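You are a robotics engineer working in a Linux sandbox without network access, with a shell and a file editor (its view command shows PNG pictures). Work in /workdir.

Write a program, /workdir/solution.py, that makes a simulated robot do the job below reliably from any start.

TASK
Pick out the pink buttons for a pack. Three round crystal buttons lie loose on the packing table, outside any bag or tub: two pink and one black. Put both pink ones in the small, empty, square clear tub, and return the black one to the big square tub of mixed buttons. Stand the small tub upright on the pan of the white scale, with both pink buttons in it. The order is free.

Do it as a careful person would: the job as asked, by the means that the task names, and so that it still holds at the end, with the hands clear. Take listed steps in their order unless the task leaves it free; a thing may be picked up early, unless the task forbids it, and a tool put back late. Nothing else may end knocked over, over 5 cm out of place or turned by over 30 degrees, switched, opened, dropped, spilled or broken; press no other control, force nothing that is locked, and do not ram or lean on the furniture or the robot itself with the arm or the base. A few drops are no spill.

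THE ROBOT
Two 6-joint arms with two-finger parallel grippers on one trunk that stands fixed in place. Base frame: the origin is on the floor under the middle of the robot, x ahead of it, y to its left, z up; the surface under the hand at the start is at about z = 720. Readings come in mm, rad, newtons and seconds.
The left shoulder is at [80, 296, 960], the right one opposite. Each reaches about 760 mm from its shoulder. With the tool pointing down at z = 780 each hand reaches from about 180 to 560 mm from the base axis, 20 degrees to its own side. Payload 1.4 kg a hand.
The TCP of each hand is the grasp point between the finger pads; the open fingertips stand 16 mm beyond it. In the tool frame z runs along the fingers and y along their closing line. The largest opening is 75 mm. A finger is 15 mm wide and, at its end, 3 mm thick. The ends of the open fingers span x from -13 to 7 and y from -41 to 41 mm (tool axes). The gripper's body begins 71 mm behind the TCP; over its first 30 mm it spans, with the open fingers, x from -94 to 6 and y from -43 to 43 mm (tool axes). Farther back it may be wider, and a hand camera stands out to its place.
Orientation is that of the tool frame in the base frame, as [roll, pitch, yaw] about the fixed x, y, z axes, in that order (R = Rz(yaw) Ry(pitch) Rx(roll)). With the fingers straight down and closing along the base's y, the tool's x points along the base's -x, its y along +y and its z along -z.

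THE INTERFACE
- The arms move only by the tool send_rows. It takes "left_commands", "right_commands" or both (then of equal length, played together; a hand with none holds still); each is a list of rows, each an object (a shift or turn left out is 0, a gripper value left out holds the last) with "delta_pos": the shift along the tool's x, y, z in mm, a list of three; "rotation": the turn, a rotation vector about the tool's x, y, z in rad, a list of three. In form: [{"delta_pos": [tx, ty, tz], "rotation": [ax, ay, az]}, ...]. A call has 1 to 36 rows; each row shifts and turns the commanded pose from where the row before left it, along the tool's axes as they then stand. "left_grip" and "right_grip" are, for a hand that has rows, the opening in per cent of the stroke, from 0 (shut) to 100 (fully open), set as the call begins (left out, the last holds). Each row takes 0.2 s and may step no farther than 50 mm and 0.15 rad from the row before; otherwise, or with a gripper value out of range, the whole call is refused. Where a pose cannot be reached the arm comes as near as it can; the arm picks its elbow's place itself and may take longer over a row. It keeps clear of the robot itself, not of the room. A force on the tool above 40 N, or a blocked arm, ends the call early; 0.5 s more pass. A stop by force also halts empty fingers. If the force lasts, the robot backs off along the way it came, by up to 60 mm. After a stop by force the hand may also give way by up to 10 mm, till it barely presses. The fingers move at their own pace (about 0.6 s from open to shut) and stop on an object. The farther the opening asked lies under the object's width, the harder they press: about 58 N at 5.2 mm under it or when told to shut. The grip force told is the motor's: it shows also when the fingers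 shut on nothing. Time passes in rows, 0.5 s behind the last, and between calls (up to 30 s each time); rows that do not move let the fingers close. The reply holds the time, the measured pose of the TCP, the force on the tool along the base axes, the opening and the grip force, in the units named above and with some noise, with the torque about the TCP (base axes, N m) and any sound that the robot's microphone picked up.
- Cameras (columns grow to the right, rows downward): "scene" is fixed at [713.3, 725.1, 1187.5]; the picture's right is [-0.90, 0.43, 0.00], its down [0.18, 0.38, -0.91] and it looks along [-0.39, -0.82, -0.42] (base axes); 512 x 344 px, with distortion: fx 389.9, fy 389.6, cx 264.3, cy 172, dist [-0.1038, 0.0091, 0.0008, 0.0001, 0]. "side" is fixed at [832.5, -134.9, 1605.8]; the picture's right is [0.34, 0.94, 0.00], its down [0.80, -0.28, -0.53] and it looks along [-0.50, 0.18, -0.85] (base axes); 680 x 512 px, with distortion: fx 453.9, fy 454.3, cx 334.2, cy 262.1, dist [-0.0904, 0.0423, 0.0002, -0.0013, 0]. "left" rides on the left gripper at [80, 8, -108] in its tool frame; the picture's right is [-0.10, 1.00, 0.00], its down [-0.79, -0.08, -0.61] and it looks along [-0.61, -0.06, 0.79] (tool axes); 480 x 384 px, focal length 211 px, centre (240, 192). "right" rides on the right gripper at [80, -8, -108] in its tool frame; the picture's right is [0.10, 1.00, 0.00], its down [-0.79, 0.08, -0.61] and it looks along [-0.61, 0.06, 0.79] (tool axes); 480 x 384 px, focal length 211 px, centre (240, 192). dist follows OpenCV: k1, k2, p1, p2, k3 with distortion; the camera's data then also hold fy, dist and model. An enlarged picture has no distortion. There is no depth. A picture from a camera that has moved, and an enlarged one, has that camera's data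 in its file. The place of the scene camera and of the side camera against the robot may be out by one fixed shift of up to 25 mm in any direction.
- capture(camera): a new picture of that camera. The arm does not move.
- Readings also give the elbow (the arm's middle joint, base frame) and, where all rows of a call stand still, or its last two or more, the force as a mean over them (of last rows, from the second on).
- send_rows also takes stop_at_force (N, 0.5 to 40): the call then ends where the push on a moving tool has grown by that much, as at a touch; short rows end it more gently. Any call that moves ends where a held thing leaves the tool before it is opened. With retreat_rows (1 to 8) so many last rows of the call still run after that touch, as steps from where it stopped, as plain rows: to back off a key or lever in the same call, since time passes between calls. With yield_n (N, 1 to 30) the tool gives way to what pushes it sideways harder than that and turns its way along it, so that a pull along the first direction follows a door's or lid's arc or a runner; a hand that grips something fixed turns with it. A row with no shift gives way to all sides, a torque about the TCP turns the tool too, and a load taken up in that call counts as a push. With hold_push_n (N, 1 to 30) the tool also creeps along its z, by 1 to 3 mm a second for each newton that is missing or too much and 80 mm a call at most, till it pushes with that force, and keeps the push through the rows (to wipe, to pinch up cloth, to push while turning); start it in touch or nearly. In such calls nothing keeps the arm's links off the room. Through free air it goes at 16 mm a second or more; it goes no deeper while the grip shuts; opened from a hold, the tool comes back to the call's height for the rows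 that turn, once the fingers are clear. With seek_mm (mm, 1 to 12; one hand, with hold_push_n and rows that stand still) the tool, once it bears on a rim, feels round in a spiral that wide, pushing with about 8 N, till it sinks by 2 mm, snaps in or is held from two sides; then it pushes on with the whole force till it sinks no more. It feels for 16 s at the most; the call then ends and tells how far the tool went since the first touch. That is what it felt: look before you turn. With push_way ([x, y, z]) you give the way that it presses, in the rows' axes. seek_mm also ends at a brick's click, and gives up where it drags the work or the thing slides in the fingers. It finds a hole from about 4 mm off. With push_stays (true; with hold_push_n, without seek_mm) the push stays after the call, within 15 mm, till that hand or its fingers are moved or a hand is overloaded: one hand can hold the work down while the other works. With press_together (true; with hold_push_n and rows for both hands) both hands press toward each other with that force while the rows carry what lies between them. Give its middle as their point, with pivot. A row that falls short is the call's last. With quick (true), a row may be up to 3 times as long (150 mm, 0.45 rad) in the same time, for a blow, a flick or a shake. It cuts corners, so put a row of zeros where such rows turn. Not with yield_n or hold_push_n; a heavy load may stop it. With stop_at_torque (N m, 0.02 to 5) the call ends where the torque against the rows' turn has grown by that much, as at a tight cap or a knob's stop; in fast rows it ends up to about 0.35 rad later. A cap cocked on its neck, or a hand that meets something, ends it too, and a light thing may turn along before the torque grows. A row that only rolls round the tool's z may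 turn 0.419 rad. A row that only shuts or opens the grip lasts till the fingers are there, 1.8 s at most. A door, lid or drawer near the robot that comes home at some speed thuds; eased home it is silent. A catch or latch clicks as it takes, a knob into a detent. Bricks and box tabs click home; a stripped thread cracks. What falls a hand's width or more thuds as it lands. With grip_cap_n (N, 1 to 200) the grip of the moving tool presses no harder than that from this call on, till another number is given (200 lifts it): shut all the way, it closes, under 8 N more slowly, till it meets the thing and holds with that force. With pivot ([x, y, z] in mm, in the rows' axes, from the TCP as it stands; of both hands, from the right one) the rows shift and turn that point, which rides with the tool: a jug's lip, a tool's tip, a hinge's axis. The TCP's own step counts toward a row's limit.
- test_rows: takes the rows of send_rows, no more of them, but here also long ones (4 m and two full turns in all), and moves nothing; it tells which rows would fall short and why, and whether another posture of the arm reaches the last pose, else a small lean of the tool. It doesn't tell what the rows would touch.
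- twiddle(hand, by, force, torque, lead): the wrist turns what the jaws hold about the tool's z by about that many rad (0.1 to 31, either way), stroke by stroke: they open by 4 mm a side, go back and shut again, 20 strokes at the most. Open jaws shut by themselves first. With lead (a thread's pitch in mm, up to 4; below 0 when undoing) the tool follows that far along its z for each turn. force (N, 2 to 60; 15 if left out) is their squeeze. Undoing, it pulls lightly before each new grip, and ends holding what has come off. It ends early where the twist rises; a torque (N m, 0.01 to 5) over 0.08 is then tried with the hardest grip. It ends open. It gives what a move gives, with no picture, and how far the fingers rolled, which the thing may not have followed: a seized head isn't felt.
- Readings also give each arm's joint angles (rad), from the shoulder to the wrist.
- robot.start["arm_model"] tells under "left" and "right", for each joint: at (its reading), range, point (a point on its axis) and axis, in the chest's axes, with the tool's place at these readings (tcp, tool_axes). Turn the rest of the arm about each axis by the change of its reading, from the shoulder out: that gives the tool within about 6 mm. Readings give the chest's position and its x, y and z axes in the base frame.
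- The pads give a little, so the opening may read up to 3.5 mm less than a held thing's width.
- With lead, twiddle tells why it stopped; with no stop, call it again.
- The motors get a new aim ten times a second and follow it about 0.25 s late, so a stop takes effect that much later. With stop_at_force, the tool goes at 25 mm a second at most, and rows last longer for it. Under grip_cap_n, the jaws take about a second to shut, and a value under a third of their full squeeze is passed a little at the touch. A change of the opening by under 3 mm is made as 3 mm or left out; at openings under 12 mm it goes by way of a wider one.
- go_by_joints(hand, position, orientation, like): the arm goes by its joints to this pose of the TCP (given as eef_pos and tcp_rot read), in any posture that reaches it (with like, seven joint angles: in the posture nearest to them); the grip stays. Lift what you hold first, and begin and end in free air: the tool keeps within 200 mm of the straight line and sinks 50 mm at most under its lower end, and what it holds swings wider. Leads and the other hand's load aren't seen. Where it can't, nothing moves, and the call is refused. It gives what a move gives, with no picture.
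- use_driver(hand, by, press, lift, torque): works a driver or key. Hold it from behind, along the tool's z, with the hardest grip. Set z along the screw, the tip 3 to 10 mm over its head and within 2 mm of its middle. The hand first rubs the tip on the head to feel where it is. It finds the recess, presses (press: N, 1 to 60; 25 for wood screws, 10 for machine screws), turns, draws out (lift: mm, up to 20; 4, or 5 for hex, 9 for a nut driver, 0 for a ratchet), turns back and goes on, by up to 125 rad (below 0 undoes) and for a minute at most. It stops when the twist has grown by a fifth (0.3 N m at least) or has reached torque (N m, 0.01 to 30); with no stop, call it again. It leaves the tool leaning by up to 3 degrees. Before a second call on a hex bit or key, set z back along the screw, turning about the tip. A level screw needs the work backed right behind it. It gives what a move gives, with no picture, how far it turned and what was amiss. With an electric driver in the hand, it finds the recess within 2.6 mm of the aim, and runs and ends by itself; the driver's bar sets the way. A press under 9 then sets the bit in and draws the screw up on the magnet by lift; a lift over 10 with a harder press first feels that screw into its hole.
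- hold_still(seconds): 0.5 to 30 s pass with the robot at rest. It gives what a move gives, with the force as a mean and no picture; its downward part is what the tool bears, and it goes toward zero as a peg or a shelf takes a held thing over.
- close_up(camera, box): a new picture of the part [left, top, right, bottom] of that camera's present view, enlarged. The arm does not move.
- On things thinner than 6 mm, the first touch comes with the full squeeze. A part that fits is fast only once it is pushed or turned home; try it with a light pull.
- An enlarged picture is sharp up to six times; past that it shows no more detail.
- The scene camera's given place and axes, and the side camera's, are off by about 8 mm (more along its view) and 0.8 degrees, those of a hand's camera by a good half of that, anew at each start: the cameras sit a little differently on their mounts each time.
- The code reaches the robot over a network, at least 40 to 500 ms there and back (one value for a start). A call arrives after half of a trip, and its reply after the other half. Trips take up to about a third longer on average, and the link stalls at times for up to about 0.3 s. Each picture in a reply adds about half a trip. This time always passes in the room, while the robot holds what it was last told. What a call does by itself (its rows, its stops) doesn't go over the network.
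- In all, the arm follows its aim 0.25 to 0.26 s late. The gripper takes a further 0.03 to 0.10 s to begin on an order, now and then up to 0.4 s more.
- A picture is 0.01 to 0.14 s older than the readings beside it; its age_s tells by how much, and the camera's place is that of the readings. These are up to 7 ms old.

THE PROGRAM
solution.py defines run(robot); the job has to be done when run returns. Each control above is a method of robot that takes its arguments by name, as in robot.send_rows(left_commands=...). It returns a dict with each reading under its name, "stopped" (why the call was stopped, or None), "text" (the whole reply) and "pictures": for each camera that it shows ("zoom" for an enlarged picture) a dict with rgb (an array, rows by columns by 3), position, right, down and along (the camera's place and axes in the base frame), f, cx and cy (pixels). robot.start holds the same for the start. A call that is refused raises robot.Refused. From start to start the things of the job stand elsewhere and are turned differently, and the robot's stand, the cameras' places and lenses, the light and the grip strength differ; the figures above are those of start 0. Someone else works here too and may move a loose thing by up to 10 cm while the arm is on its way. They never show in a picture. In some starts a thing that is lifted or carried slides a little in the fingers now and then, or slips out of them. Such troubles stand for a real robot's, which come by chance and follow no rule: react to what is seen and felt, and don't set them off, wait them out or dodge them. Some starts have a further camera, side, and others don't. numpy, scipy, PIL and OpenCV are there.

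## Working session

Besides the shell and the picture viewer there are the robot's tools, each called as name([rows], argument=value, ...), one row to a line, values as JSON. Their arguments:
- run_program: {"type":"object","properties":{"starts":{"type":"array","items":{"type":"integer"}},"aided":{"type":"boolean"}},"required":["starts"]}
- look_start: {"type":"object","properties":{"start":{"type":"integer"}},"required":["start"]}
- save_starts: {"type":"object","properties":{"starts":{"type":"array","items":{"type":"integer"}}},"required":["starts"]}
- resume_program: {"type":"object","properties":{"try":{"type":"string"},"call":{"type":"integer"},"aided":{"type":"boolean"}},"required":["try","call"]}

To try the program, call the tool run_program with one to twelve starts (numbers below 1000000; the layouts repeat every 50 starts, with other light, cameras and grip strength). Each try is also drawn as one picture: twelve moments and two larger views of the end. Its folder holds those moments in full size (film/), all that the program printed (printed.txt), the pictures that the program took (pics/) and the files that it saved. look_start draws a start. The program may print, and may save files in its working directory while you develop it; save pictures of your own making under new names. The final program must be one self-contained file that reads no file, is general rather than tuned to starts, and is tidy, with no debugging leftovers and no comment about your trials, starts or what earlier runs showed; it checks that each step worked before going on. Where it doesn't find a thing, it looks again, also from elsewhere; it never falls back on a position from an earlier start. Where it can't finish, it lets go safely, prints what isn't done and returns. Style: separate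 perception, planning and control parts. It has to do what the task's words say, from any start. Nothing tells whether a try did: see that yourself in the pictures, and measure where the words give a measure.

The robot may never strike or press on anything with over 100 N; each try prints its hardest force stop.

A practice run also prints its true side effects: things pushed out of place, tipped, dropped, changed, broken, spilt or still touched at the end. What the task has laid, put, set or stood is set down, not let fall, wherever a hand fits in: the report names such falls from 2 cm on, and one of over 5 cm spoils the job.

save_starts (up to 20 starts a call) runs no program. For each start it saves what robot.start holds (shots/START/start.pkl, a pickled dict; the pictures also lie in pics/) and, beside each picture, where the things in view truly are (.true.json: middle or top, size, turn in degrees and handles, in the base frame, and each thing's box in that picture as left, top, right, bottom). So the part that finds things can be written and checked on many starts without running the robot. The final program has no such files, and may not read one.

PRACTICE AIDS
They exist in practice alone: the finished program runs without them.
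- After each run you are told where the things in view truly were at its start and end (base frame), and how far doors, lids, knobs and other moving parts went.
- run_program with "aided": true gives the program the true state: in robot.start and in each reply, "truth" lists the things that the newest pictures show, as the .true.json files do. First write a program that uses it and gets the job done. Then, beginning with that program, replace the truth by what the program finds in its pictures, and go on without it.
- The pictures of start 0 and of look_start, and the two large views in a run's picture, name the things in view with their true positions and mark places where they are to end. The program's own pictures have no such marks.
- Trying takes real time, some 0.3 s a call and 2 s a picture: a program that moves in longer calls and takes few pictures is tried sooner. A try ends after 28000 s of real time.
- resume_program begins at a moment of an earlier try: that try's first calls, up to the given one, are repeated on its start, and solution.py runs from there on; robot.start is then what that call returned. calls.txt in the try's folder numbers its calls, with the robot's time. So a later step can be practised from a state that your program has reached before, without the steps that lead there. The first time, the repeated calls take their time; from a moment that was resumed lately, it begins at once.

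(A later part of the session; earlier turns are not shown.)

```bash
cd /workdir; cat src/g_plan.py src/m_arm.py
```

```text
# ======================================================================================================
# Planning
# ======================================================================================================

BUTTON_OPENING, RELEASE_OPENING, WALL_OPENING = 28.0, 24.0, 26.0
HOVER_Z = TABLE_Z + 95
PINCH_DEPTH, PINCH_ROLL = 10.0, 0.105  # the roll lays the pads flat on the sloping wall, so the tub hangs level

# The robot's own beam and shoulders, as opposite corners of boxes.
ROBOT_BOXES = np.array([[(-100, -400, 805), (157, 400, 852)], [(0, 250, 850), (123, 350, 1100)],
                        [(0, -350, 850), (123, -250, 1100)]], float)


def box_points(low, high, spacing=16.0):
    ticks = [np.linspace(a, b, int((b - a) / spacing) + 2) for a, b in zip(low, high)]
    points = np.array(list(itertools.product(*ticks)))
    return points[((points == low) | (points == high)).any(axis=1)]


def hand_points(opening):
    """Points all over the fingers, the gripper's body, the wrist and the camera, in the tool frame."""
    fingers = []
    for z in np.linspace(16, -62, 11):
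        back, thickness = (np.interp(-z, (-16, 8, 62), values) for values in ((-5, -23, -94), (3, 8, 26)))
        fingers += [(x, sign * (opening / 2 + y), z) for x in np.linspace(7, back, int((7 - back) / 10) + 2)
                    for y in (0, thickness) for sign in (-1, 1)]
    return np.vstack([fingers, box_points((-94, -49, -101), (6, 49, -66)), box_points((62, -19, -146), (110, 19, -96)),
                      box_points((-12, -10, -146), (62, 10, -116)),
                      box_points((-76, -32, -220), (-12, 32, -101), 30.0)])


def pad_window(tilt):
    """The stretch ahead of the fingers' corner on the table over which the pads reach down to a button's girdle."""
    girdle, slope = BUTTON_HEIGHT / 2, np.abs(tilt)
    under_end = np.minimum(girdle / np.tan(slope + 1e-3), TOE[0] - HEEL[0])
    return np.where(tilt > 0, [-girdle * np.tan(slope), under_end], [-under_end, girdle * np.tan(slope + 0.5)])


def button_grasp(place, angles):
    """The pose with the fingers' ends on the surface at `place` and the middle of the pads at a button there."""
    yaw, tilt = angles[..., 0], angles[..., 1]
    corner = np.where(tilt[..., None] > 0, TOE, HEEL)
    return pose_with(corner, place - heading(yaw) * pad_window(tilt).mean(axis=0)[..., None], angles)


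def combinations(*ranges):
    return np.array(list(itertools.product(*ranges)), float)


def height_over(thing):
    """A height for the TCP at which the fingers pass over the thing."""
    return thing.position[2] + thing.shape.loops[0].height + 40


class Setback(Exception):
    """A step cannot be done or did not go as planned; the job goes on from what is seen next."""


class Planner:
    """Chooses one hand's poses and paths by the arm's reach and by the room around the hand.

    Each choice comes with a cost, which is infinite when nothing will do.
    """

    def __init__(self, model, world):
        self.model, self.world = model, world

    def assess(self, poses, points, entering=None, held=None, loose=()):
        """For each pose: the joints' margin, and the room between those points of the tool and everything else.

        Of a tub that the hand is `entering` only the walls count, a `held` thing does not count at all, and the
        `loose` buttons count as well.
        """
        joints, margin = self.model.inverse(poses)
        tcp, axes = self.model.forward(joints)[:2]
        as_read, placed = points @ axes.transpose(0, 2, 1) + tcp[:, None], carried(poses, points)
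        distances = [thing.distance(placed, hollow=thing is entering)
                     for thing in self.world.things.values() if thing is not held]
        distances += [button.distance(placed) + 8 for button in loose]
        for low, high in ROBOT_BOXES:
            beyond = np.maximum(low - as_read, as_read - high)
            distances.append(np.linalg.norm(np.maximum(beyond, 0), axis=-1) + np.minimum(beyond.max(axis=-1), 0))
        return margin, np.min(distances, axis=(0, 2))

    def rate(self, goals, top, points, **setting):
        """The cost of coming down to each goal along the fingers from the height `top`."""
        cost = np.full(len(goals), np.inf)
        chosen = np.flatnonzero(self.model.inverse(goals)[1] > 0.03)
        if len(chosen):
            heights = [goals[chosen, 2] * (1 - share) + top * share for share in (0, 0.2, 0.5, 1)]
            margin, room = np.min([self.assess(withdrawn(goals[chosen], z), points, **setting) for z in heights], 0)
            cramp = (np.maximum(22 - room, 0) / 7) ** 2 + (np.maximum(0.2 - margin, 0) / 0.12) ** 2
            cost[chosen] = np.where((margin > 0) & (room > 0), cramp, np.inf)
        stretch = np.linalg.norm(goals[:, :2] - self.model.points[0, :2], axis=1)
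        return cost + (wrap(goals[:, 3] - self.model.bearing(goals)) / 1.2) ** 2 + ((stretch - 300) / 250) ** 2

    def sight_line(self, target, radius):
        """Points, in the tool frame, of a cone from the camera most of the way to a disc round that point of the tool."""
        ends = target + radius * np.array([(1, 0, 0), (-1, 0, 0), (0, 1, 0), (0, -1, 0)]) @ self.model.mount_axes.T
        return np.linspace(self.model.mount_position, ends, 16)[:11].reshape(-1, 3)

    def angles_toward(self, place, tilts, yaw_step=10):
        yaws = self.model.bearing(place) + np.radians(np.arange(-110, 111, yaw_step))
        return combinations(yaws[np.abs(yaws) < 2.8], np.radians(tilts), [0.0])

    def pick(self, button, failed=()):
        """How to take a button, preferably not in a way that has failed."""
        goals = button_grasp(button.position, self.angles_toward(button.position, (-33, -27, -20, 8, 13, 18, 23, 28, 33, 38, 43)))
        others = [other for other in self.world.buttons if other is not button]
        points = np.vstack([hand_points(BUTTON_OPENING), self.sight_line(TOE, 16)])
        cost = self.rate(goals, HOVER_Z, points, loose=others) + np.abs(goals[:, 4] - 0.14) / 0.2
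        for pose in failed:
            cost += 3 * np.exp(-(((goals - pose)[:, 3:] / 0.3) ** 2).sum(axis=1))
        return cost.min(), goals[cost.argmin()]

    def deposit(self, tub, taken=()):
        """How to set a button down in a tub, as deep as the hand fits and away from the places (tub's frame) taken."""
        span = np.linspace(-1, 1, 5) * (tub.shape.loops[0].width / 2 - 32)
        angles = self.angles_toward(tub.position, (-20, 6, 15, 24, 33, 42), 22)
        for extra in (0, 8, 16):
            spots = np.repeat(combinations(span, span, [tub.shape.bed + extra]), len(angles), axis=0)
            goals = button_grasp(tub.place(spots), np.tile(angles, (len(span) ** 2, 1)))
            cost = self.rate(goals, height_over(tub), hand_points(BUTTON_OPENING)[::2], entering=tub)
            cost += np.abs(goals[:, 4] - 0.1) / 0.4 + (spots[:, :2] ** 2).sum(axis=1) / span[-1] ** 2 / 2
            for spot in taken:
                cost += 4 * (np.linalg.norm((spots - spot)[:, :2], axis=1) < 21)
            if cost.min() < 12:
                break
        return cost.min() + extra / 3, goals[cost.argmin()]

    def pinch(self, tub, place):
        """How to take the tub by the middle of a wall, so that it can then be stood on that place."""
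        edge, goals = tub.shape.loops[0], []
        for quarter, side, tilt in combinations(range(4), (-1, 1), np.radians([-20, -10, 0, 8, 16, 24, 32, 40])):
            yaw = wrap(tub.yaw + quarter * np.pi / 2)
            wall = tub.position + side * heading(yaw + np.pi / 2) * (edge.width / 2 - tub.shape.draft * PINCH_DEPTH)
            goals.append([*(wall + UP * (edge.height - PINCH_DEPTH)), yaw, tilt, -side * PINCH_ROLL])
        goals = np.array([goal for goal in goals if abs(goal[3]) < 2.8])
        cost = self.rate(goals, height_over(tub), hand_points(WALL_OPENING), entering=tub) + np.abs(goals[:, 4]) / 0.4
        for index in np.flatnonzero(cost < np.inf):
            cost[index] += self.stand(goals[index], tub, place)[0]
        return cost.min(), goals[cost.argmin()]

    def stand(self, pinch, tub, place):
        """How to stand the tub, held in that pinch, on the place."""
        foot = (tub.position - pinch[:3]) @ tool_axes(pinch[3:])
        goals = pose_with(foot, place, self.angles_toward(place, [0.0]) + [0, pinch[4], pinch[5]])
        cost = self.rate(goals, goals[0, 2] + 50, hand_points(WALL_OPENING)[::2], held=tub)
        return cost.min(), goals[cost.argmin()]

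    def viewpoints(self, thing, distance):
        """Poses from which the camera has the thing well in view, best first and unlike each other."""
        place = thing.position
        ahead = self.model.mount_position + self.model.mount_axes @ [0.0, -0.38, 0.925] * distance
        goals = pose_with(ahead, place, self.angles_toward(place, (-15, 0, 10, 20, 30, 40, 48), 20))
        margin, room = self.assess(goals, hand_points(FULL_OPENING))
        hidden = self.assess(goals, self.sight_line(ahead, thing.shape.loops[0].width / 2 + 10), held=thing)[1] < 0
        cost = np.abs(goals[:, 4] - 0.1) / 0.3 + wrap(goals[:, 3] - self.model.bearing(place)) ** 2 + 5 * hidden
        cost[(margin < 0.03) | (room < 20) | (goals[:, 2] < TABLE_Z + 80)] = np.inf
        chosen = []
        while cost.min() < np.inf and len(chosen) < 3:
            chosen.append(goals[cost.argmin()])
            cost[np.linalg.norm(goals[:, 3:] - chosen[-1][3:], axis=1) < 0.45] = np.inf
        return chosen

    def route(self, start, goal, points, shunned=()):
        """A short path that has room, which it may lack only near its ends, and keeps from over the shunned things."""
        paths = [[start, goal]]
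        for x, y, rise in combinations(range(250, 600, 60), range(-360, 361, 60), (0, 50, 110)):
            legs = flat_distance(start, (x, y)), flat_distance(goal, (x, y))
            via = start + (goal - start) * legs[0] / sum(legs)
            paths.append([start, np.r_[x, y, max(start[2], goal[2]) + rise, via[3:]], goal])
        for rise in (0, 40, 80):
            paths.append([start, *(raised(end, max(start[2], goal[2]) + rise - end[2]) for end in (start, goal)), goal])
        paths.sort(key=lambda path: np.linalg.norm(np.diff(path, axis=0)[:, :3] * [1, 1, 2], axis=1).sum())
        end_room, options = self.assess(np.array([start, goal]), points)[1], []
        for path in paths:
            poses = subdivided(path, 20.0)
            margin, room = self.assess(poses, points)
            from_ends = np.linalg.norm(poses[:, None, :3] - poses[[0, -1], :3], axis=2)
            lack = (np.minimum((end_room - 2 + 0.2 * from_ends).min(axis=1), 20) - room).max()
            strays = any(thing.outside(poses[:, :3]).min() < min(20, thing.outside(poses[[0, -1], :3]).min() - 2)
                         for thing in shunned)
            if margin.min() > -0.15 and lack < 12:
                if lack <= 0 and not strays:
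                    return path[1:]
                options.append((max(lack, 0) + 4 * strays, path))
        if options:
            return min(options, key=lambda option: option[0])[1][1:]
        raise Setback(f"the {self.model.side} hand has no clear way")


# ======================================================================================================
# Control
# ======================================================================================================

class Arm:
    """Moves one arm to true poses and takes its pictures.

    The joints are soft and stick, so each is aimed past its goal by as much as it now lags, and by its slack when it
    has to turn round.
    """
    SLACK = np.array([0.006, 0.015, 0.008, 0.007, 0.009, 0.005])

    def __init__(self, robot, model, world):
        self.robot, self.model, self.side = robot, model, model.side
        self.plan = Planner(model, world)
        self.note(robot.start)
        self.aimed_axes, self.sense = self.reading[1], np.zeros(6)
        self.asked_opening = FULL_OPENING

    def note(self, reply):
        self.joints = np.array(reply[f"{self.side}_joint angles"], float)[self.model.used]
        self.reading = tool_reading(reply, self.side)
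        self.opening = reply[f"{self.side}_width"]

    @property
    def pose(self):
        tcp, axes = self.model.true_tool(self.joints[None], *(part[None] for part in self.reading))
        return pose_of(tcp[0], axes[0])

    @property
    def holds(self):
        """Whether the jaws are shut on something."""
        return self.asked_opening == 0 and self.opening > 0.8

    def send(self, rows, **options):
        for first in range(0, len(rows), 36):
            try:
                reply = self.robot.send_rows(**{f"{self.side}_commands": rows[first:first + 36]}, **options)
            except self.robot.Refused as refusal:
                raise Setback(f"a move of the {self.side} arm was refused: {refusal}")
            self.note(reply)
            if reply["stopped"]:
                self.aimed_axes, self.sense = self.reading[1], np.zeros(6)
                raise Setback(f"the {self.side} arm was stopped: {reply['stopped']}")

    def shift(self, poses):
        """Shift and turn the commanded pose as these poses do, of which the first is where the joints now put the tool."""
        poses[:, 3] = np.unwrap(poses[:, 3])
        poses = subdivided(poses, 45.0)
        lag = rotation_between(self.reading[1], self.aimed_axes)
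        swing = turn(np.outer(self.model.bearing(poses) - self.model.bearing(poses[0]), UP))
        axes = tool_axes(poses[:, 3:])
        axes = turn(swing @ lag) @ axes @ axes[0].T @ self.reading[1]
        into_tool = axes[:-1].transpose(0, 2, 1)
        shifts, turns = apply(into_tool, np.diff(poses[:, :3], axis=0)), Rotation.from_matrix(into_tool @ axes[1:])
        self.aimed_axes = axes[-1]
        self.send([{"delta_pos": shift.tolist(), "rotation": rotation.tolist()}
                   for shift, rotation in zip(shifts, turns.as_rotvec())])

    def go(self, path, stride=32.0, within=None):
        """Go through the poses and, if asked, correct until the last is met that closely."""
        joints = self.model.inverse(subdivided([self.pose, *path], stride))[0]
        aims, sense = [self.joints], self.sense
        for goal, step in zip(joints[1:], np.diff(joints, axis=0)):
            self.sense = np.where(np.abs(step) > 0.0015, np.sign(step), self.sense)
            aims.append(self.joints + goal - joints[0] + (self.sense - sense) * self.SLACK / 2)
        self.shift(np.array([pose_of(*tool) for tool in zip(*self.model.forward(np.array(aims))[:2])]))
        for _ in range(5 if within else 0):
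            if np.linalg.norm((self.pose - path[-1])[:3]) < within:
                return
            self.go(path[-1:], stride)
        if np.linalg.norm((self.pose - path[-1])[:3]) > (within + 15 if within else 35):
            raise Setback(f"the {self.side} arm falls short of its goal")

    def nudge(self, rise):
        self.shift(raised(pose_of(*self.reading), np.array([0.0, rise])))

    def lower(self, goal):
        """Go straight down to the goal in short steps; True if the hand comes to bear on something before that.

        It bears when it has stopped following for longer than the joints' friction explains at that reach.
        """
        missed, limit = 0.0, max(7.0, flat_distance(goal, self.model.points[0]) / 30)
        while self.pose[2] > goal[2] + 0.7:
            height = self.pose[2] - goal[2]
            step = min(3.5, height + 1.0)
            if missed > 2:
                self.nudge(-step)
            else:
                self.go([raised(goal, height - step)])
            sunk = max(goal[2] + height - self.pose[2], 0.0)
            NOTE('  sunk', sunk=sunk, missed=missed, limit=limit)
            missed = 0.0 if sunk > 0.6 * step else missed + step - sunk
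            if missed > limit:
                self.nudge(0.7 * missed)
                return True
        return False

    def grip(self, opening, force=20.0):
        """Open or shut the jaws where the hand stands."""
        if opening != self.asked_opening:
            self.asked_opening = opening
            self.send([{"delta_pos": [0.0, 0.0, 0.0]}] * (2 if opening else 5), grip_cap_n=force,
                      **{f"{self.side}_grip": 100 * opening / FULL_OPENING})

    def picture(self, box):
        return self.robot.close_up(camera=self.side, box=[int(edge) for edge in box])["pictures"]["zoom"]

    def view(self, picture):
        return HandView(picture, self.model, self.joints, self.opening)

    def look(self):
        """The half of the camera's view that the gripper leaves free, twice enlarged."""
        return self.view(stitch(self.picture((0, 0, 240, 192)), self.picture((240, 0, 480, 192))))

    def look_past_fingers(self):
        return self.view(self.picture((50, 0, 430, 304)))

    def look_at_toes(self):
        return self.view(self.picture((170, 95, 310, 207)))
```

```bash
cd /workdir; cat src/n_job.py; cat dbg.py
```

```text
# Poses of the left hand, in mm and degrees; the right hand's are their mirror images.
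PARKED = (250, 430, 980, 25, 0)
SWEEPS = (((290, 310, 980, 0, 9), (270, 220, 990, 0, 0), (290, 130, 970, -85, 14), (350, 130, 990, -25, 15),
           (480, 130, 940, -28, 36), (420, 150, 970, 25, 24), (380, 300, 960, 12, 24)),
          ((270, 300, 930, -10, 0), (280, 120, 930, -30, 0), (380, 40, 910, -45, 18), (520, 200, 900, -10, 30),
           (420, 230, 910, -15, 12), (400, 360, 920, 10, 20)))
PAN_TOLERANCE = 17.0
TRIES_PER_STEP = 10


def mirrored(entry, side):
    x, y, z, yaw, tilt = entry
    return np.array([x, y * SIDES[side], z, np.radians(yaw) * SIDES[side], np.radians(tilt), 0.0])


class Job:
    """The steps of the job. Each looks before it acts and checks what it has done."""

    def __init__(self, robot):
        self.world = World({side: ArmModel(robot.start, side) for side in SIDES})
        self.arms = [Arm(robot, model, self.world) for model in self.world.models.values()]
        self.parked = set()
        self.failed_grasps = []
        self.packed = []
        self.returned = False

    # ---- Moving about --------------------------------------------------------------------------------

    def park(self, arm):
        if arm not in self.parked:
            self.rise(arm, HOVER_Z)
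            arm.go(arm.plan.route(arm.pose, mirrored(PARKED, arm.side), hand_points(arm.opening)))
            self.parked.add(arm)

    def travel(self, arm, goal, within=6.0, load=np.zeros((0, 3)), shunned=()):
        """Take the hand, and the points of its load, to a pose in free air, with the other hand out of the way."""
        for other in self.arms:
            if other is not arm:
                self.park(other)
        self.parked.discard(arm)
        self.rise(arm, TABLE_Z + 60)
        path = arm.plan.route(arm.pose, goal, np.vstack([hand_points(arm.opening), load]), shunned)
        arm.go(path, 20.0 if arm.holds else 32.0, within)

    def rise(self, arm, z):
        """Lift the hand off what is under it, and draw it back along the fingers to that height."""
        if arm.pose[2] < z - 8:
            lifted = raised(arm.pose, min(12, z - arm.pose[2]))
            arm.go([lifted], 10.0)
            arm.go([withdrawn(lifted, z)], 20.0, within=8.0)

    def release(self, arm):
        """Set down whatever the hand holds on what lies below it, and draw the hand up."""
        if arm.holds:
            arm.lower(raised(arm.pose, TABLE_Z - 18 - lowest_corner(arm.pose)[2]))
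        arm.grip(arm.asked_opening or RELEASE_OPENING)
        self.rise(arm, HOVER_Z + 15)

    # ---- Looking -------------------------------------------------------------------------------------

    def sweep(self, entries):
        """Views of the table from both hands. The first few also show where each hand's fingers end."""
        views = []
        for arm in self.arms:
            arm.grip(FULL_OPENING)
            toes = []
            for entry in entries:
                self.travel(arm, mirrored(entry, arm.side), within=None)
                views.append(arm.look())
                if arm.side not in self.world.fingertips:
                    toes.append(arm.picture((160, 110, 320, 238)))
                    pixels = find_fingertips(toes) if len(toes) > 2 else None
                    if pixels is not None:
                        self.world.add_fingertips(arm.view(toes[-1]), pixels)
        return views

    def survey(self):
        """Look over the whole table, and once more from elsewhere if something does not show."""
        views, wanted = [], {PINK: max(2 - len(self.packed), 0), BLACK: int(not self.returned)}
        for entries in SWEEPS:
            views += self.sweep(entries)
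            self.world.take_survey(views, wanted)
            if len(self.world.buttons) == sum(wanted.values()) and all(map(self.world.get, (SMALL_TUB, BIG_TUB, SCALE))):
                return

    def find(self, *shapes):
        """A thing of each of these shapes, after a survey if one is not known."""
        if not all(map(self.world.get, shapes)):
            self.survey()
        for shape in shapes:
            if not self.world.get(shape):
                raise Setback(f"no {shape.name} is to be seen")
        return [self.world.get(shape) for shape in shapes]

    def views_of(self, arm, thing):
        """Look at a thing from above, from one side after another, and yield the views that show it."""
        shown = False
        for distance in np.array([240, 320]) + 0.6 * thing.shape.loops[0].length:
            for pose in arm.plan.viewpoints(thing, distance)[:2]:
                self.travel(arm, pose, within=None)
                view = arm.look()
                if self.world.sight(view, thing):
                    shown = True
                    yield view
        if not shown:
            self.world.forget(thing)
            raise Setback(f"the {thing.shape.name} is not where it was")

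    def inspect(self, arm, thing):
        next(self.views_of(arm, thing))

    def count_packed(self, arm, tub, expected):
        """Count the pink buttons in the small tub, from more sides if fewer show than expected."""
        self.packed = []
        for view in self.views_of(arm, tub):
            self.packed = max(self.packed, pinks_in(view, tub), key=len)
            NOTE('packed', view=view.number, places=np.array(self.packed))
            if len(self.packed) >= expected:
                return

    def come_over(self, arm, thing, choose, top, shunned=()):
        """Bring the hand over the goal that `choose` gives for the thing, until a look shows the thing still there.

        If the thing does not show from over the goal, a look from elsewhere has to do.
        """
        confirmed = False
        for _ in range(5):
            cost, goal = choose()
            if cost == np.inf:
                raise Setback(f"the {arm.side} hand cannot get at the {thing.shape.name}")
            self.travel(arm, withdrawn(goal, top), shunned=shunned)
            before = replace(thing)
            if not (self.world.sight(arm.look_past_fingers(), thing) or confirmed):
                self.inspect(arm, thing)
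                confirmed = thing.stands_like(before, 20, 0.15)
            elif thing.stands_like(before, 20, 0.15):
                return np.r_[thing.place(before.local(goal[:3])), goal[3] + thing.yaw - before.yaw, goal[4:]]
        raise Setback(f"the {thing.shape.name} does not stay in one place")

    # ---- Buttons -------------------------------------------------------------------------------------

    def straddle(self, arm, button, angles):
        """Feel for the table beside the button, and correct until a picture shows the button between the pads."""
        place, floor = button.position, np.inf
        arm.go([raised(button_grasp(place, angles), 28)], 20.0)
        for _ in range(6):
            arm.lower(button_grasp(at_height(place, TABLE_Z - 18), angles))
            pose, view = arm.pose, arm.look_at_toes()
            corner = lowest_corner(pose)
            floor = min(floor, corner[2])
            guess = at_height(corner, floor + BUTTON_HEIGHT / 2) + 3 * heading(pose[3])
            place, size, score = fit_button(view, guess, button.shape, 16.0, (0.9, 1.0, 1.1))
            ahead, aside, _ = (place - corner) @ turn(UP * pose[3])
            near, far = pad_window(pose[4])
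            NOTE('straddle', view=view.number, corner=corner - button.position, floor=floor, ahead=ahead, aside=aside, window=(near, far), size=size, score=score, angles=np.degrees(pose[3:] - angles), tilt=np.degrees(pose[4]))
            if score < 0.33:
                raise Setback(f"the {button.shape.name} does not show between the fingers")
            if abs(ahead - (near + far) / 2) < max(0.3 * (far - near), 2.2) and abs(aside) < 4 and corner[2] < floor + 1.5:
                return view
            arm.go([raised(pose, 12)], within=5.0)
            arm.go([raised(button_grasp(at_height(place, corner[2]), angles), 12)], within=2.0)
        raise Setback(f"the fingers do not settle beside the {button.shape.name}")

    def pick(self, arm, button):
        arm.grip(BUTTON_OPENING)
        self.inspect(arm, button)
        goal = self.come_over(arm, button, lambda: arm.plan.pick(button, self.failed_grasps), HOVER_Z)
        self.failed_grasps.append(goal)
        view = self.straddle(arm, button, goal[3:])
        arm.grip(0.0)
        if not 3 < arm.opening < 2 * BUTTON_RADIUS + 2:
            raise Setback(f"the fingers missed the {button.shape.name}")
        self.world.add_touch(view)
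        self.rise(arm, HOVER_Z)
        if not arm.holds:
            raise Setback(f"the {button.shape.name} has left the fingers")
        self.failed_grasps.pop()
        self.world.forget(button)

    def set_down(self, arm, tub, taken):
        """Lower the held button into a tub until the hand bears, and let go."""
        others = [thing for thing in self.world.things.values() if thing is not tub]
        goal = self.come_over(arm, tub, lambda: arm.plan.deposit(tub, taken), height_over(tub), others)
        arm.go([withdrawn(goal, height_over(tub))], within=3.0)
        arm.go([withdrawn(goal, goal[2] + 22)], 15.0)
        arm.lower(raised(goal, 0 if tub.shape.filling is HEAPED else -14))
        NOTE('set_down', corner=tub.local(lowest_corner(arm.pose)), opening=arm.opening)
        arm.grip(RELEASE_OPENING)

    def bring(self, button, tub, taken=()):
        """Take a button to a tub, or else back. Gives the arm, and the button at the place where it left the fingers."""
        arm = min(self.arms, key=lambda arm: arm.plan.pick(button, self.failed_grasps)[0])
        self.pick(arm, button)
        above_source = arm.pose
        try:
            self.set_down(arm, tub, taken)
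        except Setback as setback:
            report(setback)
            if arm.holds and not tub.contains(lowest_corner(arm.pose)):
                self.rise(arm, height_over(tub))
                self.travel(arm, above_source)
                arm.go([withdrawn(arm.pose, TABLE_Z + 40)], 15.0)
        left = Thing(button.shape, at_height(lowest_corner(arm.pose), TABLE_Z))
        self.release(arm)
        return arm, left

    def pack_pink(self):
        if self.world.get(SMALL_TUB) and not self.world.get(PINK):
            self.count_packed(self.arms[0], self.world.get(SMALL_TUB), 2)
            if len(self.packed) >= 2:
                return
        button, tub = self.find(PINK, SMALL_TUB)
        expected = min(len(self.packed) + 1, 2)
        arm, left = self.bring(button, tub, self.packed)
        self.world.buttons.append(left)
        self.count_packed(arm, tub, expected)
        if len(self.packed) < expected:
            raise Setback("the pink button does not show in the small tub")
        self.world.forget(left)

    def return_black(self):
        button, tub = self.find(BLACK, BIG_TUB)
        arm, left = self.bring(button, tub)
        self.world.buttons.append(left)
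        self.inspect(arm, tub)
        if tub.outside(left.position) > -12:
            raise Setback("the black button has not arrived in the big tub")
        self.world.forget(left)
        self.returned = True

    # ---- The small tub -------------------------------------------------------------------------------

    def on_pan(self):
        tub, scale = self.world.get(SMALL_TUB), self.world.get(SCALE)
        return bool(tub and scale) and np.abs(scale.local(tub.position) - PAN_CENTRE).max() < PAN_TOLERANCE

    def weigh(self):
        tub, scale = self.find(SMALL_TUB, SCALE)
        arm = min(self.arms, key=lambda arm: arm.plan.pinch(tub, scale.place(PAN_CENTRE))[0])
        arm.grip(WALL_OPENING)
        self.inspect(arm, scale)
        self.inspect(arm, tub)
        pan = scale.place(PAN_CENTRE)
        pinch = self.come_over(arm, tub, lambda: arm.plan.pinch(tub, pan), height_over(tub))
        arm.go([withdrawn(pinch, height_over(tub))], within=2.5)
        arm.go([pinch], 12.0, within=3.0)
        NOTE('pinch', view=arm.look_past_fingers().number, off=_deg(arm.pose - pinch), pinch=_deg(pinch))
        arm.grip(0.0, 15.0)
        if not arm.holds:
            raise Setback("the fingers missed the small tub's wall")
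        NOTE('pinched', view=arm.look_past_fingers().number)
        pinch = np.r_[arm.pose[:3], pinch[3:]]
        load = (tub.walls() - pinch[:3]) @ tool_axes(pinch[3:])
        goal = arm.plan.stand(pinch, tub, pan)[1]
        self.world.forget(tub)
        arm.go([raised(pinch, 22)], 10.0, within=5.0)
        NOTE('lifted', opening=arm.opening, view=arm.look_past_fingers().number)
        self.travel(arm, raised(goal, 22), 4.0, load)
        NOTE('carried', opening=arm.opening, view=arm.look_past_fingers().number)
        arm.lower(raised(goal, -30))
        NOTE('stood', off=_deg(arm.pose - goal), view=arm.look_past_fingers().number)
        tub = Thing(SMALL_TUB, at_height(pan, pan[2] if arm.pose[2] > goal[2] - 12 else TABLE_Z), tub.yaw + goal[3] - pinch[3])
        arm.grip(WALL_OPENING)
        self.rise(arm, height_over(tub))
        self.world.things[SMALL_TUB] = tub
        self.count_packed(arm, tub, len(self.packed))
        self.inspect(arm, scale)
        NOTE('weighed', at=scale.local(tub.position) - PAN_CENTRE)
        if not self.on_pan():
            raise Setback("the small tub is not well on the pan")

    # ---- The whole job -------------------------------------------------------------------------------

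    def open_steps(self):
        """The steps still to be done, in order, each with what is amiss until it is."""
        steps = ((len(self.packed) < 2 or self.world.get(PINK), self.pack_pink, "a pink button is not in the small tub"),
                 (not self.returned, self.return_black, "the black button is not in the big tub"),
                 (not self.on_pan(), self.weigh, "the small tub is not on the pan of the scale"))
        return {step: amiss for is_open, step, amiss in steps if is_open}

    def attempt(self, action, *arguments):
        """Run an action; True if it went through without a setback."""
        try:
            action(*arguments)
        except Setback as setback:
            report(setback)
            return False
        return True

    def clear_hands(self):
        for arm in self.arms:
            for _ in range(3):
                if self.attempt(self.release, arm):
                    break
                self.attempt(arm.go, [arm.pose + [8, 0, 12, 0, 0, 0]])  # up and away from the robot's body

    def work(self):
        """Try the first open step again and again, and the next when it is done or has used up its tries."""
        tries = Counter()
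        while step := next((step for step in self.open_steps() if tries[step] < TRIES_PER_STEP), None):
            tries[step] += 1
            if not self.attempt(step):
                self.clear_hands()


def report(setback):
    print(f"Setback: {setback}.")


def run(robot):
    job = Job(robot)
    try:
        job.work()
    finally:
        job.clear_hands()
        for arm in job.arms:
            job.attempt(job.park, arm)
    amiss = job.open_steps().values()
    print(f"Not done: {'; '.join(amiss)}." if amiss else "Done.")


# ---- development wrapper
import pickle, traceback, time as _time
np.set_printoptions(precision=1, suppress=True, linewidth=200)
OUT, VIEWS, CALLS, TRUTH = [], [], [0], {}
def _fmt(v):
    if isinstance(v, (float, np.floating)): return f'{v:.2f}'
    if isinstance(v, tuple): return str(np.array(v))
    return str(v).replace('\n', '')
def NOTE(tag, **kw): OUT.append(f'[{CALLS[0]}] {tag} ' + ' '.join(f'{k}={_fmt(v)}' for k, v in kw.items()))
def _deg(p): return np.r_[p[:3], np.degrees(p[3:])]
def _wrap(cls, name, after):
    old = getattr(cls, name)
    def new(self, *a, **k):
        r = old(self, *a, **k); after(self, r, *a, **k); return r
    setattr(cls, name, new)
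def _view(arm, v, picture):
    VIEWS.append(dict(side=arm.side, picture=picture, joints=arm.joints, opening=arm.opening, errors=arm.model.errors.copy(), call=CALLS[0],
                      things={t.shape.name: (t.position.copy(), t.yaw) for t in list(arm.plan.world.things.values())},
                      buttons=[(b.shape.name, b.position.copy()) for b in arm.plan.world.buttons], truth=dict(TRUTH)))
    v.number = len(VIEWS) - 1
_wrap(Arm, 'view', _view)
_go = Arm.go
def _go2(self, path, stride=32.0, within=None):
    z = self.pose
    NOTE('  go', side=self.side[0], n=len(path), to=_deg(path[-1]), d=np.linalg.norm((path[-1] - z)[:3]), miss_before=_deg(z - getattr(self, '_last', z)))
    self._last = path[-1]
    _go(self, path, stride, within)
Arm.go = _go2
_wrap(Arm, 'grip', lambda arm, r, *a, **k: NOTE('grip', side=arm.side[0], asked=a, width=arm.opening))
_wrap(Arm, 'lower', lambda arm, r, goal: NOTE('lower', touched=r, off=_deg(arm.pose - goal)))
_sight = World.sight
def _sight2(self, view, thing, *a, **k):
    p, y = thing.position.copy(), thing.yaw; r = _sight(self, view, thing, *a, **k)
    NOTE('sight', view=view.number, thing=thing.shape.name, ok=r, at=thing.position, moved=thing.position - p, turned=np.degrees(thing.yaw - y)); return r
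World.sight = _sight2
_wrap(World, 'take_survey', lambda w, r, *a, **k: NOTE('survey', **{f'{i}{t.shape.name}': np.r_[t.position[:2], np.degrees(t.yaw), sum(m.thing is t for m in w.matches)].round() for i, t in enumerate([*w.things.values(), *w.buttons])}))
TIPS = {}
_wrap(World, 'add_fingertips', lambda w, r, view, pixels: TIPS.update({view.model.side: (view.number, pixels)}))
_init = Setback.__init__
def _init2(self, *a): NOTE('SETBACK', why=a[0]); _init(self, *a)
Setback.__init__ = _init2
class _Robot:
    def __init__(self, r): self._r = r
    def __getattr__(self, n):
        f = getattr(self._r, n)
        if n not in ('send_rows', 'close_up', 'capture', 'test_rows', 'hold_still'): return f
        def g(**k):
            r = f(**k); CALLS[0] += 1
            for t in r.get('truth') or []:
                if t['name'] in ('small tub', 'square tub', 'button scale', 'oblong tub') and t['name'] in TRUTH:
                    o = TRUTH[t['name']]
                    if np.linalg.norm(np.subtract(o[1]['centre'], t['centre'])) > 6: NOTE('MOVED', name=t['name'], since=o[0], was=o[1]['centre'], now=t['centre'], yaw=(o[1]['yaw'], t['yaw']))
                if t['name'] == 'crystal button' and t['name'] + str(t['centre']) not in TRUTH and t['foot_top_z'][1] == 725: NOTE('TRUEBUTTON', at=t['centre'])
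                if t['name'] != 'lilac crystal button': TRUTH[t['name'] + (str(t['centre']) if t['name'] == 'crystal button' else '')] = (CALLS[0], t)
            if n == 'send_rows' and ('fall' in r['text'] or 'sound' in r['text']): NOTE('TEXT', text=[l for l in r['text'].split('\n') if 'fall' in l or 'sound' in l])
            return r
        return g
_run = run
def run(robot):
    t = _time.time()
    try: _run(_Robot(robot))
    except Exception: OUT.append(traceback.format_exc()); print(traceback.format_exc()[-300:])
    finally:
        NOTE('end', real=_time.time() - t)
        open('out.txt', 'w').write('\n'.join(OUT) + '\n'); pickle.dump((dict(robot.start, tips=TIPS), VIEWS), open('views.pkl', 'wb'))
```

run_program(starts=[21,1,33,9,28,27], aided=true)

```text
start 21: the program ran to its end; ended at 264 s after 229 calls; force stops 0; side effects: none; picture: runs/016_start21/film.png
truly, at the start (base frame, mm): crystal button middle [343.0, 332.0, 723.0], turned 47.0 degrees; small tub middle [242.0, 206.0, 745.0], turned 53.0 degrees; crystal button middle [225.0, -97.0, 723.0], turned 165.0 degrees; button scale pan top [478.0, -130.0, 738.0], turned -90.0 degrees; crystal button middle [484.0, 359.0, 723.0], turned 118.0 degrees; square tub middle [522.0, 139.0, 754.0], turned 102.0 degrees; button scale tare button middle [374.0, -185.0, 739.0], slid to -0.0 (shut 0.0, open 2.0); button scale middle [460.0, -130.0, 729.0], turned -90.0 degrees; lilac crystal button middle [553.0, 337.0, 723.0], turned -6.0 degrees; lilac crystal button middle [564.0, 311.0, 723.0], turned 26.0 degrees; lilac crystal button middle [566.0, 330.0, 723.0], turned 4.0 degrees; lilac crystal button middle [567.0, 346.0, 723.0], turned -76.0 degrees; lilac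 crystal button middle [578.0, 318.0, 723.0], turned 86.0 degrees; small zip bag middle [584.0, 337.0, 724.0], its own corners [[532.0, 346.0, 725.0], [557.0, 292.0, 725.0], [637.0, 327.0, 722.0], [612.0, 382.0, 721.0]], 100% lying open; lilac crystal button middle [581.0, 351.0, 723.0], turned -36.0 degrees; lilac crystal button middle [586.0, 337.0, 723.0], turned -86.0 degrees
truly, at the end (base frame, mm): crystal button middle [503.0, -125.0, 745.0], turned -86.0 degrees; small tub middle [480.0, -124.0, 763.0], turned 2.0 degrees; crystal button middle [468.0, -125.0, 745.0], turned 100.0 degrees; button scale pan top [478.0, -130.0, 738.0], turned -90.0 degrees; crystal button middle [496.0, 137.0, 738.0], turned 101.0 degrees; square tub middle [522.0, 139.0, 754.0], turned 102.0 degrees; lilac crystal button middle [475.0, 534.0, 728.0], turned 84.0 degrees; lilac crystal button middle [484.0, 524.0, 729.0], turned 42.0 degrees; lilac crystal button middle [474.0, 549.0, 728.0], turned 55.0 degrees; lilac crystal button middle [489.0, 537.0, 729.0], turned -66.0 degrees; lilac crystal button middle [498.0, 526.0, 732.0], turned -13.0 degrees; lilac crystal button middle [488.0, 550.0, 730.0], turned 84.0 degrees; narrow zip bag of seven lilac buttons middle [504.0, 538.0, 735.0], its own corners [[457.0, 561.0, 730.0], [460.0, 509.0, 729.0], [553.0, 514.0, 738.0], [549.0, 567.0, 739.0]], 100% lying open; lilac crystal button middle [501.0, 545.0, 732.0], turned -43.0 degrees; crystal button middle [473.0, 584.0, 727.0], turned -24.0 degrees; narrow zip bag of lilac buttons and one blue middle [508.0, 538.0, 727.0], its own corners [[556.0, 514.0, 729.0], [553.0, 567.0, 729.0], [460.0, 562.0, 726.0], [463.0, 509.0, 725.0]], 100% lying open
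truly, parts that move: button scale tare button slides from 0 (shut) to 2 (open) mm: -0 at the start, -0 to -0 on the way, -0 at the end
Done.

start 1: the program ran to its end; ended at 357 s after 286 calls; force stops 0; side effects: none; picture: runs/016_start1/film.png
truly, at the start (base frame, mm): crystal button middle [466.0, 227.0, 723.0], turned -176.0 degrees; small tub middle [221.0, 141.0, 745.0], turned 34.0 degrees; crystal button middle [232.0, 19.0, 723.0], turned -153.0 degrees; button scale pan top [478.0, -130.0, 738.0], turned -90.0 degrees; crystal button middle [569.0, 281.0, 723.0], turned -97.0 degrees; square tub middle [495.0, 94.0, 754.0], turned 83.0 degrees; button scale tare button middle [374.0, -185.0, 739.0], slid to -0.0 (shut 0.0, open 2.0); button scale middle [460.0, -130.0, 729.0], turned -90.0 degrees; lilac crystal button middle [553.0, 337.0, 723.0], turned -6.0 degrees; lilac crystal button middle [564.0, 311.0, 723.0], turned 26.0 degrees; lilac crystal button middle [566.0, 330.0, 723.0], turned 4.0 degrees; lilac crystal button middle [567.0, 346.0, 723.0], turned -76.0 degrees; lilac crystal button middle [578.0, 318.0, 723.0], turned 86.0 degrees; small zip bag middle [584.0, 337.0, 724.0], its own corners [[532.0, 346.0, 725.0], [557.0, 292.0, 725.0], [637.0, 327.0, 722.0], [612.0, 382.0, 721.0]], 100% lying open; lilac crystal button middle [586.0, 337.0, 723.0], turned -86.0 degrees; lilac crystal button middle [581.0, 351.0, 723.0], turned -36.0 degrees
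truly, at the end (base frame, mm): crystal button middle [500.0, -135.0, 745.0], turned 11.0 degrees; small tub middle [477.0, -128.0, 763.0], turned -7.0 degrees; crystal button middle [476.0, -137.0, 745.0], turned 164.0 degrees; button scale pan top [478.0, -130.0, 738.0], turned -90.0 degrees; crystal button middle [452.0, 104.0, 740.0], turned -35.0 degrees; square tub middle [495.0, 94.0, 754.0], turned 83.0 degrees; lilac crystal button middle [475.0, 534.0, 728.0], turned 84.0 degrees; lilac crystal button middle [474.0, 549.0, 728.0], turned 55.0 degrees; lilac crystal button middle [489.0, 537.0, 729.0], turned -66.0 degrees; lilac crystal button middle [488.0, 550.0, 730.0], turned 84.0 degrees; narrow zip bag of seven lilac buttons middle [504.0, 538.0, 735.0], its own corners [[457.0, 561.0, 730.0], [460.0, 509.0, 729.0], [553.0, 514.0, 738.0], [549.0, 567.0, 739.0]], 100% lying open; lilac crystal button middle [501.0, 545.0, 732.0], turned -43.0 degrees; crystal button middle [473.0, 584.0, 727.0], turned -24.0 degrees; button scale tare button middle [374.0, -185.0, 739.0], slid to -0.0 (shut 0.0, open 2.0); narrow zip bag of lilac buttons and one blue middle [508.0, 538.0, 727.0], its own corners [[556.0, 514.0, 729.0], [553.0, 567.0, 729.0], [460.0, 562.0, 726.0], [463.0, 509.0, 725.0]], 100% lying open; crystal button middle [474.0, 599.0, 727.0], turned -37.0 degrees
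truly, parts that move: button scale tare button slides from 0 (shut) to 2 (open) mm: -0 at the start, -0 to -0 on the way, -0 at the end
Done.

start 33: the program ran to its end; ended at 337 s after 249 calls; force stops 0; side effects: none; picture: runs/016_start33/film.png
truly, at the start (base frame, mm): crystal button middle [524.0, 200.0, 723.0], turned 5.0 degrees; small tub middle [217.0, 163.0, 745.0], turned -106.0 degrees; crystal button middle [201.0, -122.0, 723.0], turned -132.0 degrees; button scale pan top [478.0, -180.0, 738.0], turned -90.0 degrees; crystal button middle [579.0, 223.0, 723.0], turned 34.0 degrees; square tub middle [550.0, 69.0, 754.0], turned -7.0 degrees; button scale tare button middle [374.0, -235.0, 739.0], slid to -0.0 (shut 0.0, open 2.0); button scale middle [460.0, -180.0, 729.0], turned -90.0 degrees; lilac crystal button middle [553.0, 287.0, 723.0], turned -6.0 degrees; lilac crystal button middle [564.0, 261.0, 723.0], turned 26.0 degrees; lilac crystal button middle [566.0, 280.0, 723.0], turned 4.0 degrees; lilac crystal button middle [567.0, 296.0, 723.0], turned -76.0 degrees; lilac crystal button middle [578.0, 268.0, 723.0], turned 86.0 degrees; small zip bag middle [584.0, 287.0, 724.0], its own corners [[532.0, 296.0, 725.0], [556.0, 242.0, 725.0], [637.0, 277.0, 722.0], [612.0, 332.0, 721.0]], 100% lying open; lilac crystal button middle [581.0, 301.0, 723.0], turned -36.0 degrees; lilac crystal button middle [586.0, 287.0, 723.0], turned -86.0 degrees
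truly, at the end (base frame, mm): crystal button middle [517.0, -174.0, 745.0], turned 48.0 degrees; small tub middle [483.0, -179.0, 763.0], turned -174.0 degrees; crystal button middle [484.0, -193.0, 745.0], turned 58.0 degrees; button scale pan top [478.0, -180.0, 738.0], turned -90.0 degrees; crystal button middle [525.0, 111.0, 737.0], turned 50.0 degrees; square tub middle [550.0, 69.0, 754.0], turned -7.0 degrees; button scale tare button middle [374.0, -235.0, 739.0], slid to -0.0 (shut 0.0, open 2.0); lilac crystal button middle [475.0, 484.0, 728.0], turned 84.0 degrees; lilac crystal button middle [474.0, 499.0, 728.0], turned 55.0 degrees; lilac crystal button middle [488.0, 500.0, 730.0], turned 84.0 degrees; narrow zip bag of seven lilac buttons middle [504.0, 488.0, 735.0], its own corners [[457.0, 511.0, 730.0], [460.0, 459.0, 729.0], [553.0, 464.0, 738.0], [549.0, 517.0, 739.0]], 100% lying open; lilac crystal button middle [501.0, 495.0, 732.0], turned -43.0 degrees; narrow zip bag of lilac buttons and one blue middle [508.0, 488.0, 727.0], its own corners [[556.0, 464.0, 729.0], [553.0, 517.0, 729.0], [460.0, 512.0, 726.0], [463.0, 459.0, 725.0]], 100% lying open; narrow zip bag of eight lilac buttons middle [500.0, 542.0, 734.0], its own corners [[547.0, 518.0, 728.0], [544.0, 571.0, 729.0], [452.0, 566.0, 738.0], [455.0, 513.0, 737.0]], 100% lying open; lilac crystal button middle [499.0, 544.0, 733.0], turned -33.0 degrees; lilac crystal button middle [472.0, 584.0, 728.0], turned -72.0 degrees
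truly, parts that move: button scale tare button slides from 0 (shut) to 2 (open) mm: -0 at the start, -0 to -0 on the way, -0 at the end
Setback: the left arm was stopped: stopped in row 1 (left hand): the held thing left the tool; the commanded pose is now the measured one.
Done.

start 9: the program ran to its end; ended at 273 s after 227 calls; force stops 0; side effects: stock black does not stay where it was left; picture: runs/016_start9/film.png
truly, at the start (base frame, mm): crystal button middle [352.0, 204.0, 723.0], turned 174.0 degrees; small tub middle [208.0, 172.0, 745.0], turned -91.0 degrees; crystal button middle [366.0, -8.0, 723.0], turned -172.0 degrees; button scale pan top [478.0, -180.0, 738.0], turned -90.0 degrees; crystal button middle [409.0, 212.0, 723.0], turned -121.0 degrees; square tub middle [528.0, 58.0, 754.0], turned -75.0 degrees; button scale tare button middle [374.0, -235.0, 739.0], slid to -0.0 (shut 0.0, open 2.0); button scale middle [460.0, -180.0, 729.0], turned -90.0 degrees; lilac crystal button middle [552.0, 287.0, 723.0], turned -6.0 degrees; lilac crystal button middle [564.0, 262.0, 723.0], turned 26.0 degrees; lilac crystal button middle [566.0, 280.0, 723.0], turned 5.0 degrees; lilac crystal button middle [567.0, 297.0, 723.0], turned -76.0 degrees; lilac crystal button middle [578.0, 268.0, 723.0], turned 86.0 degrees; small zip bag middle [584.0, 287.0, 724.0], its own corners [[532.0, 296.0, 725.0], [556.0, 242.0, 725.0], [637.0, 278.0, 722.0], [612.0, 332.0, 721.0]], 100% lying open; lilac crystal button middle [581.0, 301.0, 723.0], turned -36.0 degrees; lilac crystal button middle [586.0, 287.0, 723.0], turned -86.0 degrees
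truly, at the end (base frame, mm): crystal button middle [499.0, -204.0, 745.0], turned 13.0 degrees; small tub middle [479.0, -180.0, 763.0], turned 176.0 degrees; crystal button middle [477.0, -199.0, 745.0], turned 65.0 degrees; button scale pan top [478.0, -180.0, 738.0], turned -90.0 degrees; crystal button middle [488.0, 82.0, 739.0], turned -156.0 degrees; square tub middle [528.0, 58.0, 754.0], turned -75.0 degrees; button scale tare button middle [374.0, -235.0, 739.0], slid to -0.0 (shut 0.0, open 2.0); lilac crystal button middle [474.0, 499.0, 728.0], turned 55.0 degrees; crystal button middle [473.0, 534.0, 727.0], turned -24.0 degrees; lilac crystal button middle [488.0, 500.0, 730.0], turned 84.0 degrees; narrow zip bag of seven lilac buttons middle [504.0, 488.0, 735.0], its own corners [[457.0, 511.0, 730.0], [460.0, 459.0, 729.0], [553.0, 464.0, 738.0], [549.0, 517.0, 739.0]], 100% lying open; lilac crystal button middle [501.0, 495.0, 732.0], turned -43.0 degrees; narrow zip bag of lilac buttons and one blue middle [508.0, 488.0, 727.0], its own corners [[556.0, 464.0, 729.0], [553.0, 517.0, 729.0], [460.0, 512.0, 726.0], [463.0, 459.0, 725.0]], 100% lying open; narrow zip bag of eight lilac buttons middle [500.0, 542.0, 734.0], its own corners [[547.0, 518.0, 728.0], [544.0, 571.0, 729.0], [452.0, 566.0, 738.0], [455.0, 513.0, 737.0]], 100% lying open; lilac crystal button middle [499.0, 544.0, 733.0], turned -33.0 degrees; lilac crystal button middle [472.0, 584.0, 728.0], turned -72.0 degrees
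truly, parts that move: button scale tare button slides from 0 (shut) to 2 (open) mm: -0 at the start, -0 to -0 on the way, -0 at the end
Done.

start 28: the program ran to its end; ended at 294 s after 227 calls; force stops 0; side effects: none; picture: runs/016_start28/film.png
truly, at the start (base frame, mm): crystal button middle [506.0, 266.0, 723.0], turned -174.0 degrees; small tub middle [226.0, 59.0, 745.0], turned 90.0 degrees; crystal button middle [264.0, -237.0, 723.0], turned -125.0 degrees; button scale pan top [478.0, -230.0, 738.0], turned -90.0 degrees; crystal button middle [344.0, 141.0, 723.0], turned -12.0 degrees; square tub middle [506.0, 7.0, 754.0], turned 10.0 degrees; button scale tare button middle [374.0, -285.0, 739.0], slid to -0.0 (shut 0.0, open 2.0); button scale middle [460.0, -230.0, 729.0], turned -90.0 degrees; lilac crystal button middle [474.0, 449.0, 728.0], turned 55.0 degrees; lilac crystal button middle [475.0, 434.0, 728.0], turned 84.0 degrees; lilac crystal button middle [484.0, 424.0, 729.0], turned 42.0 degrees; lilac crystal button middle [489.0, 437.0, 729.0], turned -66.0 degrees; narrow zip bag of eight lilac buttons middle [500.0, 492.0, 734.0], its own corners [[547.0, 468.0, 728.0], [544.0, 521.0, 729.0], [452.0, 516.0, 738.0], [455.0, 463.0, 737.0]], 100% lying open; oblong tub middle [502.0, 493.0, 745.0], turned -87.0 degrees; lilac crystal button middle [498.0, 426.0, 732.0], turned -13.0 degrees; narrow zip bag of seven lilac buttons middle [504.0, 438.0, 735.0], its own corners [[457.0, 461.0, 730.0], [460.0, 409.0, 729.0], [553.0, 414.0, 738.0], [549.0, 467.0, 739.0]], 100% lying open
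truly, at the end (base frame, mm): crystal button middle [497.0, -235.0, 745.0], turned 22.0 degrees; small tub middle [483.0, -226.0, 763.0], turned 0.0 degrees; crystal button middle [470.0, -237.0, 745.0], turned 166.0 degrees; button scale pan top [478.0, -230.0, 738.0], turned -90.0 degrees; crystal button middle [474.0, 34.0, 737.0], turned 97.0 degrees; square tub middle [506.0, 7.0, 754.0], turned 10.0 degrees; button scale tare button middle [374.0, -285.0, 739.0], slid to -0.0 (shut 0.0, open 2.0); lilac crystal button middle [474.0, 449.0, 728.0], turned 55.0 degrees; lilac crystal button middle [475.0, 434.0, 728.0], turned 84.0 degrees; lilac crystal button middle [484.0, 424.0, 729.0], turned 42.0 degrees; lilac crystal button middle [489.0, 437.0, 729.0], turned -66.0 degrees; lilac crystal button middle [498.0, 426.0, 732.0], turned -13.0 degrees; narrow zip bag of seven lilac buttons middle [504.0, 438.0, 735.0], its own corners [[457.0, 461.0, 730.0], [460.0, 409.0, 729.0], [553.0, 414.0, 738.0], [549.0, 467.0, 739.0]], 100% lying open; narrow zip bag of eight lilac buttons middle [500.0, 492.0, 734.0], its own corners [[547.0, 468.0, 728.0], [544.0, 521.0, 729.0], [452.0, 516.0, 738.0], [455.0, 463.0, 737.0]], 100% lying open; oblong tub middle [502.0, 493.0, 745.0], turned -87.0 degrees; narrow zip bag of lilac buttons and one blue middle [508.0, 438.0, 727.0], its own corners [[556.0, 414.0, 729.0], [553.0, 467.0, 729.0], [460.0, 462.0, 726.0], [463.0, 409.0, 725.0]], 100% lying open
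truly, parts that move: button scale tare button slides from 0 (shut) to 2 (open) mm: -0 at the start, -0 to -0 on the way, -0 at the end
Done.

start 27: the program ran to its end; ended at 358 s after 292 calls; force stops 0; side effects: none; picture: runs/016_start27/film.png
truly, at the start (base frame, mm): crystal button middle [512.0, 199.0, 723.0], turned 139.0 degrees; small tub middle [388.0, 142.0, 745.0], turned 26.0 degrees; crystal button middle [277.0, -18.0, 723.0], turned 159.0 degrees; button scale pan top [578.0, -130.0, 738.0], turned -90.0 degrees; crystal button middle [449.0, 241.0, 723.0], turned 4.0 degrees; square tub middle [633.0, 155.0, 754.0], turned -90.0 degrees; button scale tare button middle [474.0, -185.0, 739.0], slid to -0.0 (shut 0.0, open 2.0); button scale middle [560.0, -130.0, 729.0], turned -90.0 degrees; lilac crystal button middle [652.0, 337.0, 723.0], turned -6.0 degrees; lilac crystal button middle [664.0, 312.0, 723.0], turned 26.0 degrees; lilac crystal button middle [666.0, 330.0, 723.0], turned 5.0 degrees; lilac crystal button middle [667.0, 347.0, 723.0], turned -76.0 degrees; lilac crystal button middle [678.0, 318.0, 723.0], turned 86.0 degrees
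truly, at the end (base frame, mm): crystal button middle [580.0, -99.0, 745.0], turned 157.0 degrees; small tub middle [585.0, -127.0, 763.0], turned -2.0 degrees; crystal button middle [562.0, -129.0, 745.0], turned 156.0 degrees; button scale pan top [578.0, -130.0, 738.0], turned -90.0 degrees; crystal button middle [600.0, 172.0, 740.0], turned 131.0 degrees; square tub middle [635.0, 155.0, 754.0], turned -91.0 degrees; button scale tare button middle [474.0, -185.0, 739.0], slid to -0.0 (shut 0.0, open 2.0); lilac crystal button middle [588.0, 550.0, 730.0], turned 84.0 degrees; narrow zip bag of seven lilac buttons middle [604.0, 538.0, 735.0], its own corners [[557.0, 561.0, 730.0], [560.0, 509.0, 729.0], [653.0, 514.0, 738.0], [649.0, 567.0, 739.0]], 100% lying open; lilac crystal button middle [601.0, 545.0, 732.0], turned -43.0 degrees; narrow zip bag of lilac buttons and one blue middle [608.0, 538.0, 727.0], its own corners [[656.0, 514.0, 729.0], [653.0, 567.0, 729.0], [560.0, 562.0, 726.0], [563.0, 509.0, 725.0]], 100% lying open
truly, parts that move: button scale tare button slides from 0 (shut) to 2 (open) mm: -0 at the start, -0 to -0 on the way, -0 at the end
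Setback: the left arm was stopped: stopped in row 1 (left hand): the held thing left the tool; the commanded pose is now the measured one.
Done.
```

```bash
cd /workdir; cat lg.sh; ./lg.sh 016 9 'straddle|set_down|grip|lower|SETBACK|MOVED|TRUEBUTTON|TEXT|sight' | cut -c1-260; cat runs/016_start9/printed.txt | tail -5; ls runs/016_start9 runs/016_start9/film
```

```text
#!/bin/sh
# lg.sh run start [pattern]
grep -vE '  go|  sunk' /workdir/runs/$(printf %03d $1)_start$2/out.txt | grep -E "${3:-.}" | sed 's/  */ /g; s/\[ /[/g; s/ \]/]/g' | cut -c1-210
Done.
runs/016_start9:
calls.txt
film
film.png
out.txt
pics
printed.txt
solution.py
views.pkl

runs/016_start9/film:
00_0s.png
01_19s.png
02_32s.png
03_77s.png
04_95s.png
05_108s.png
06_128s.png
07_142s.png
08_173s.png
09_204s.png
10_231s.png
11_273s.pnggrep: /workdir/runs/014_start9/out.txt: No such file or directory
```

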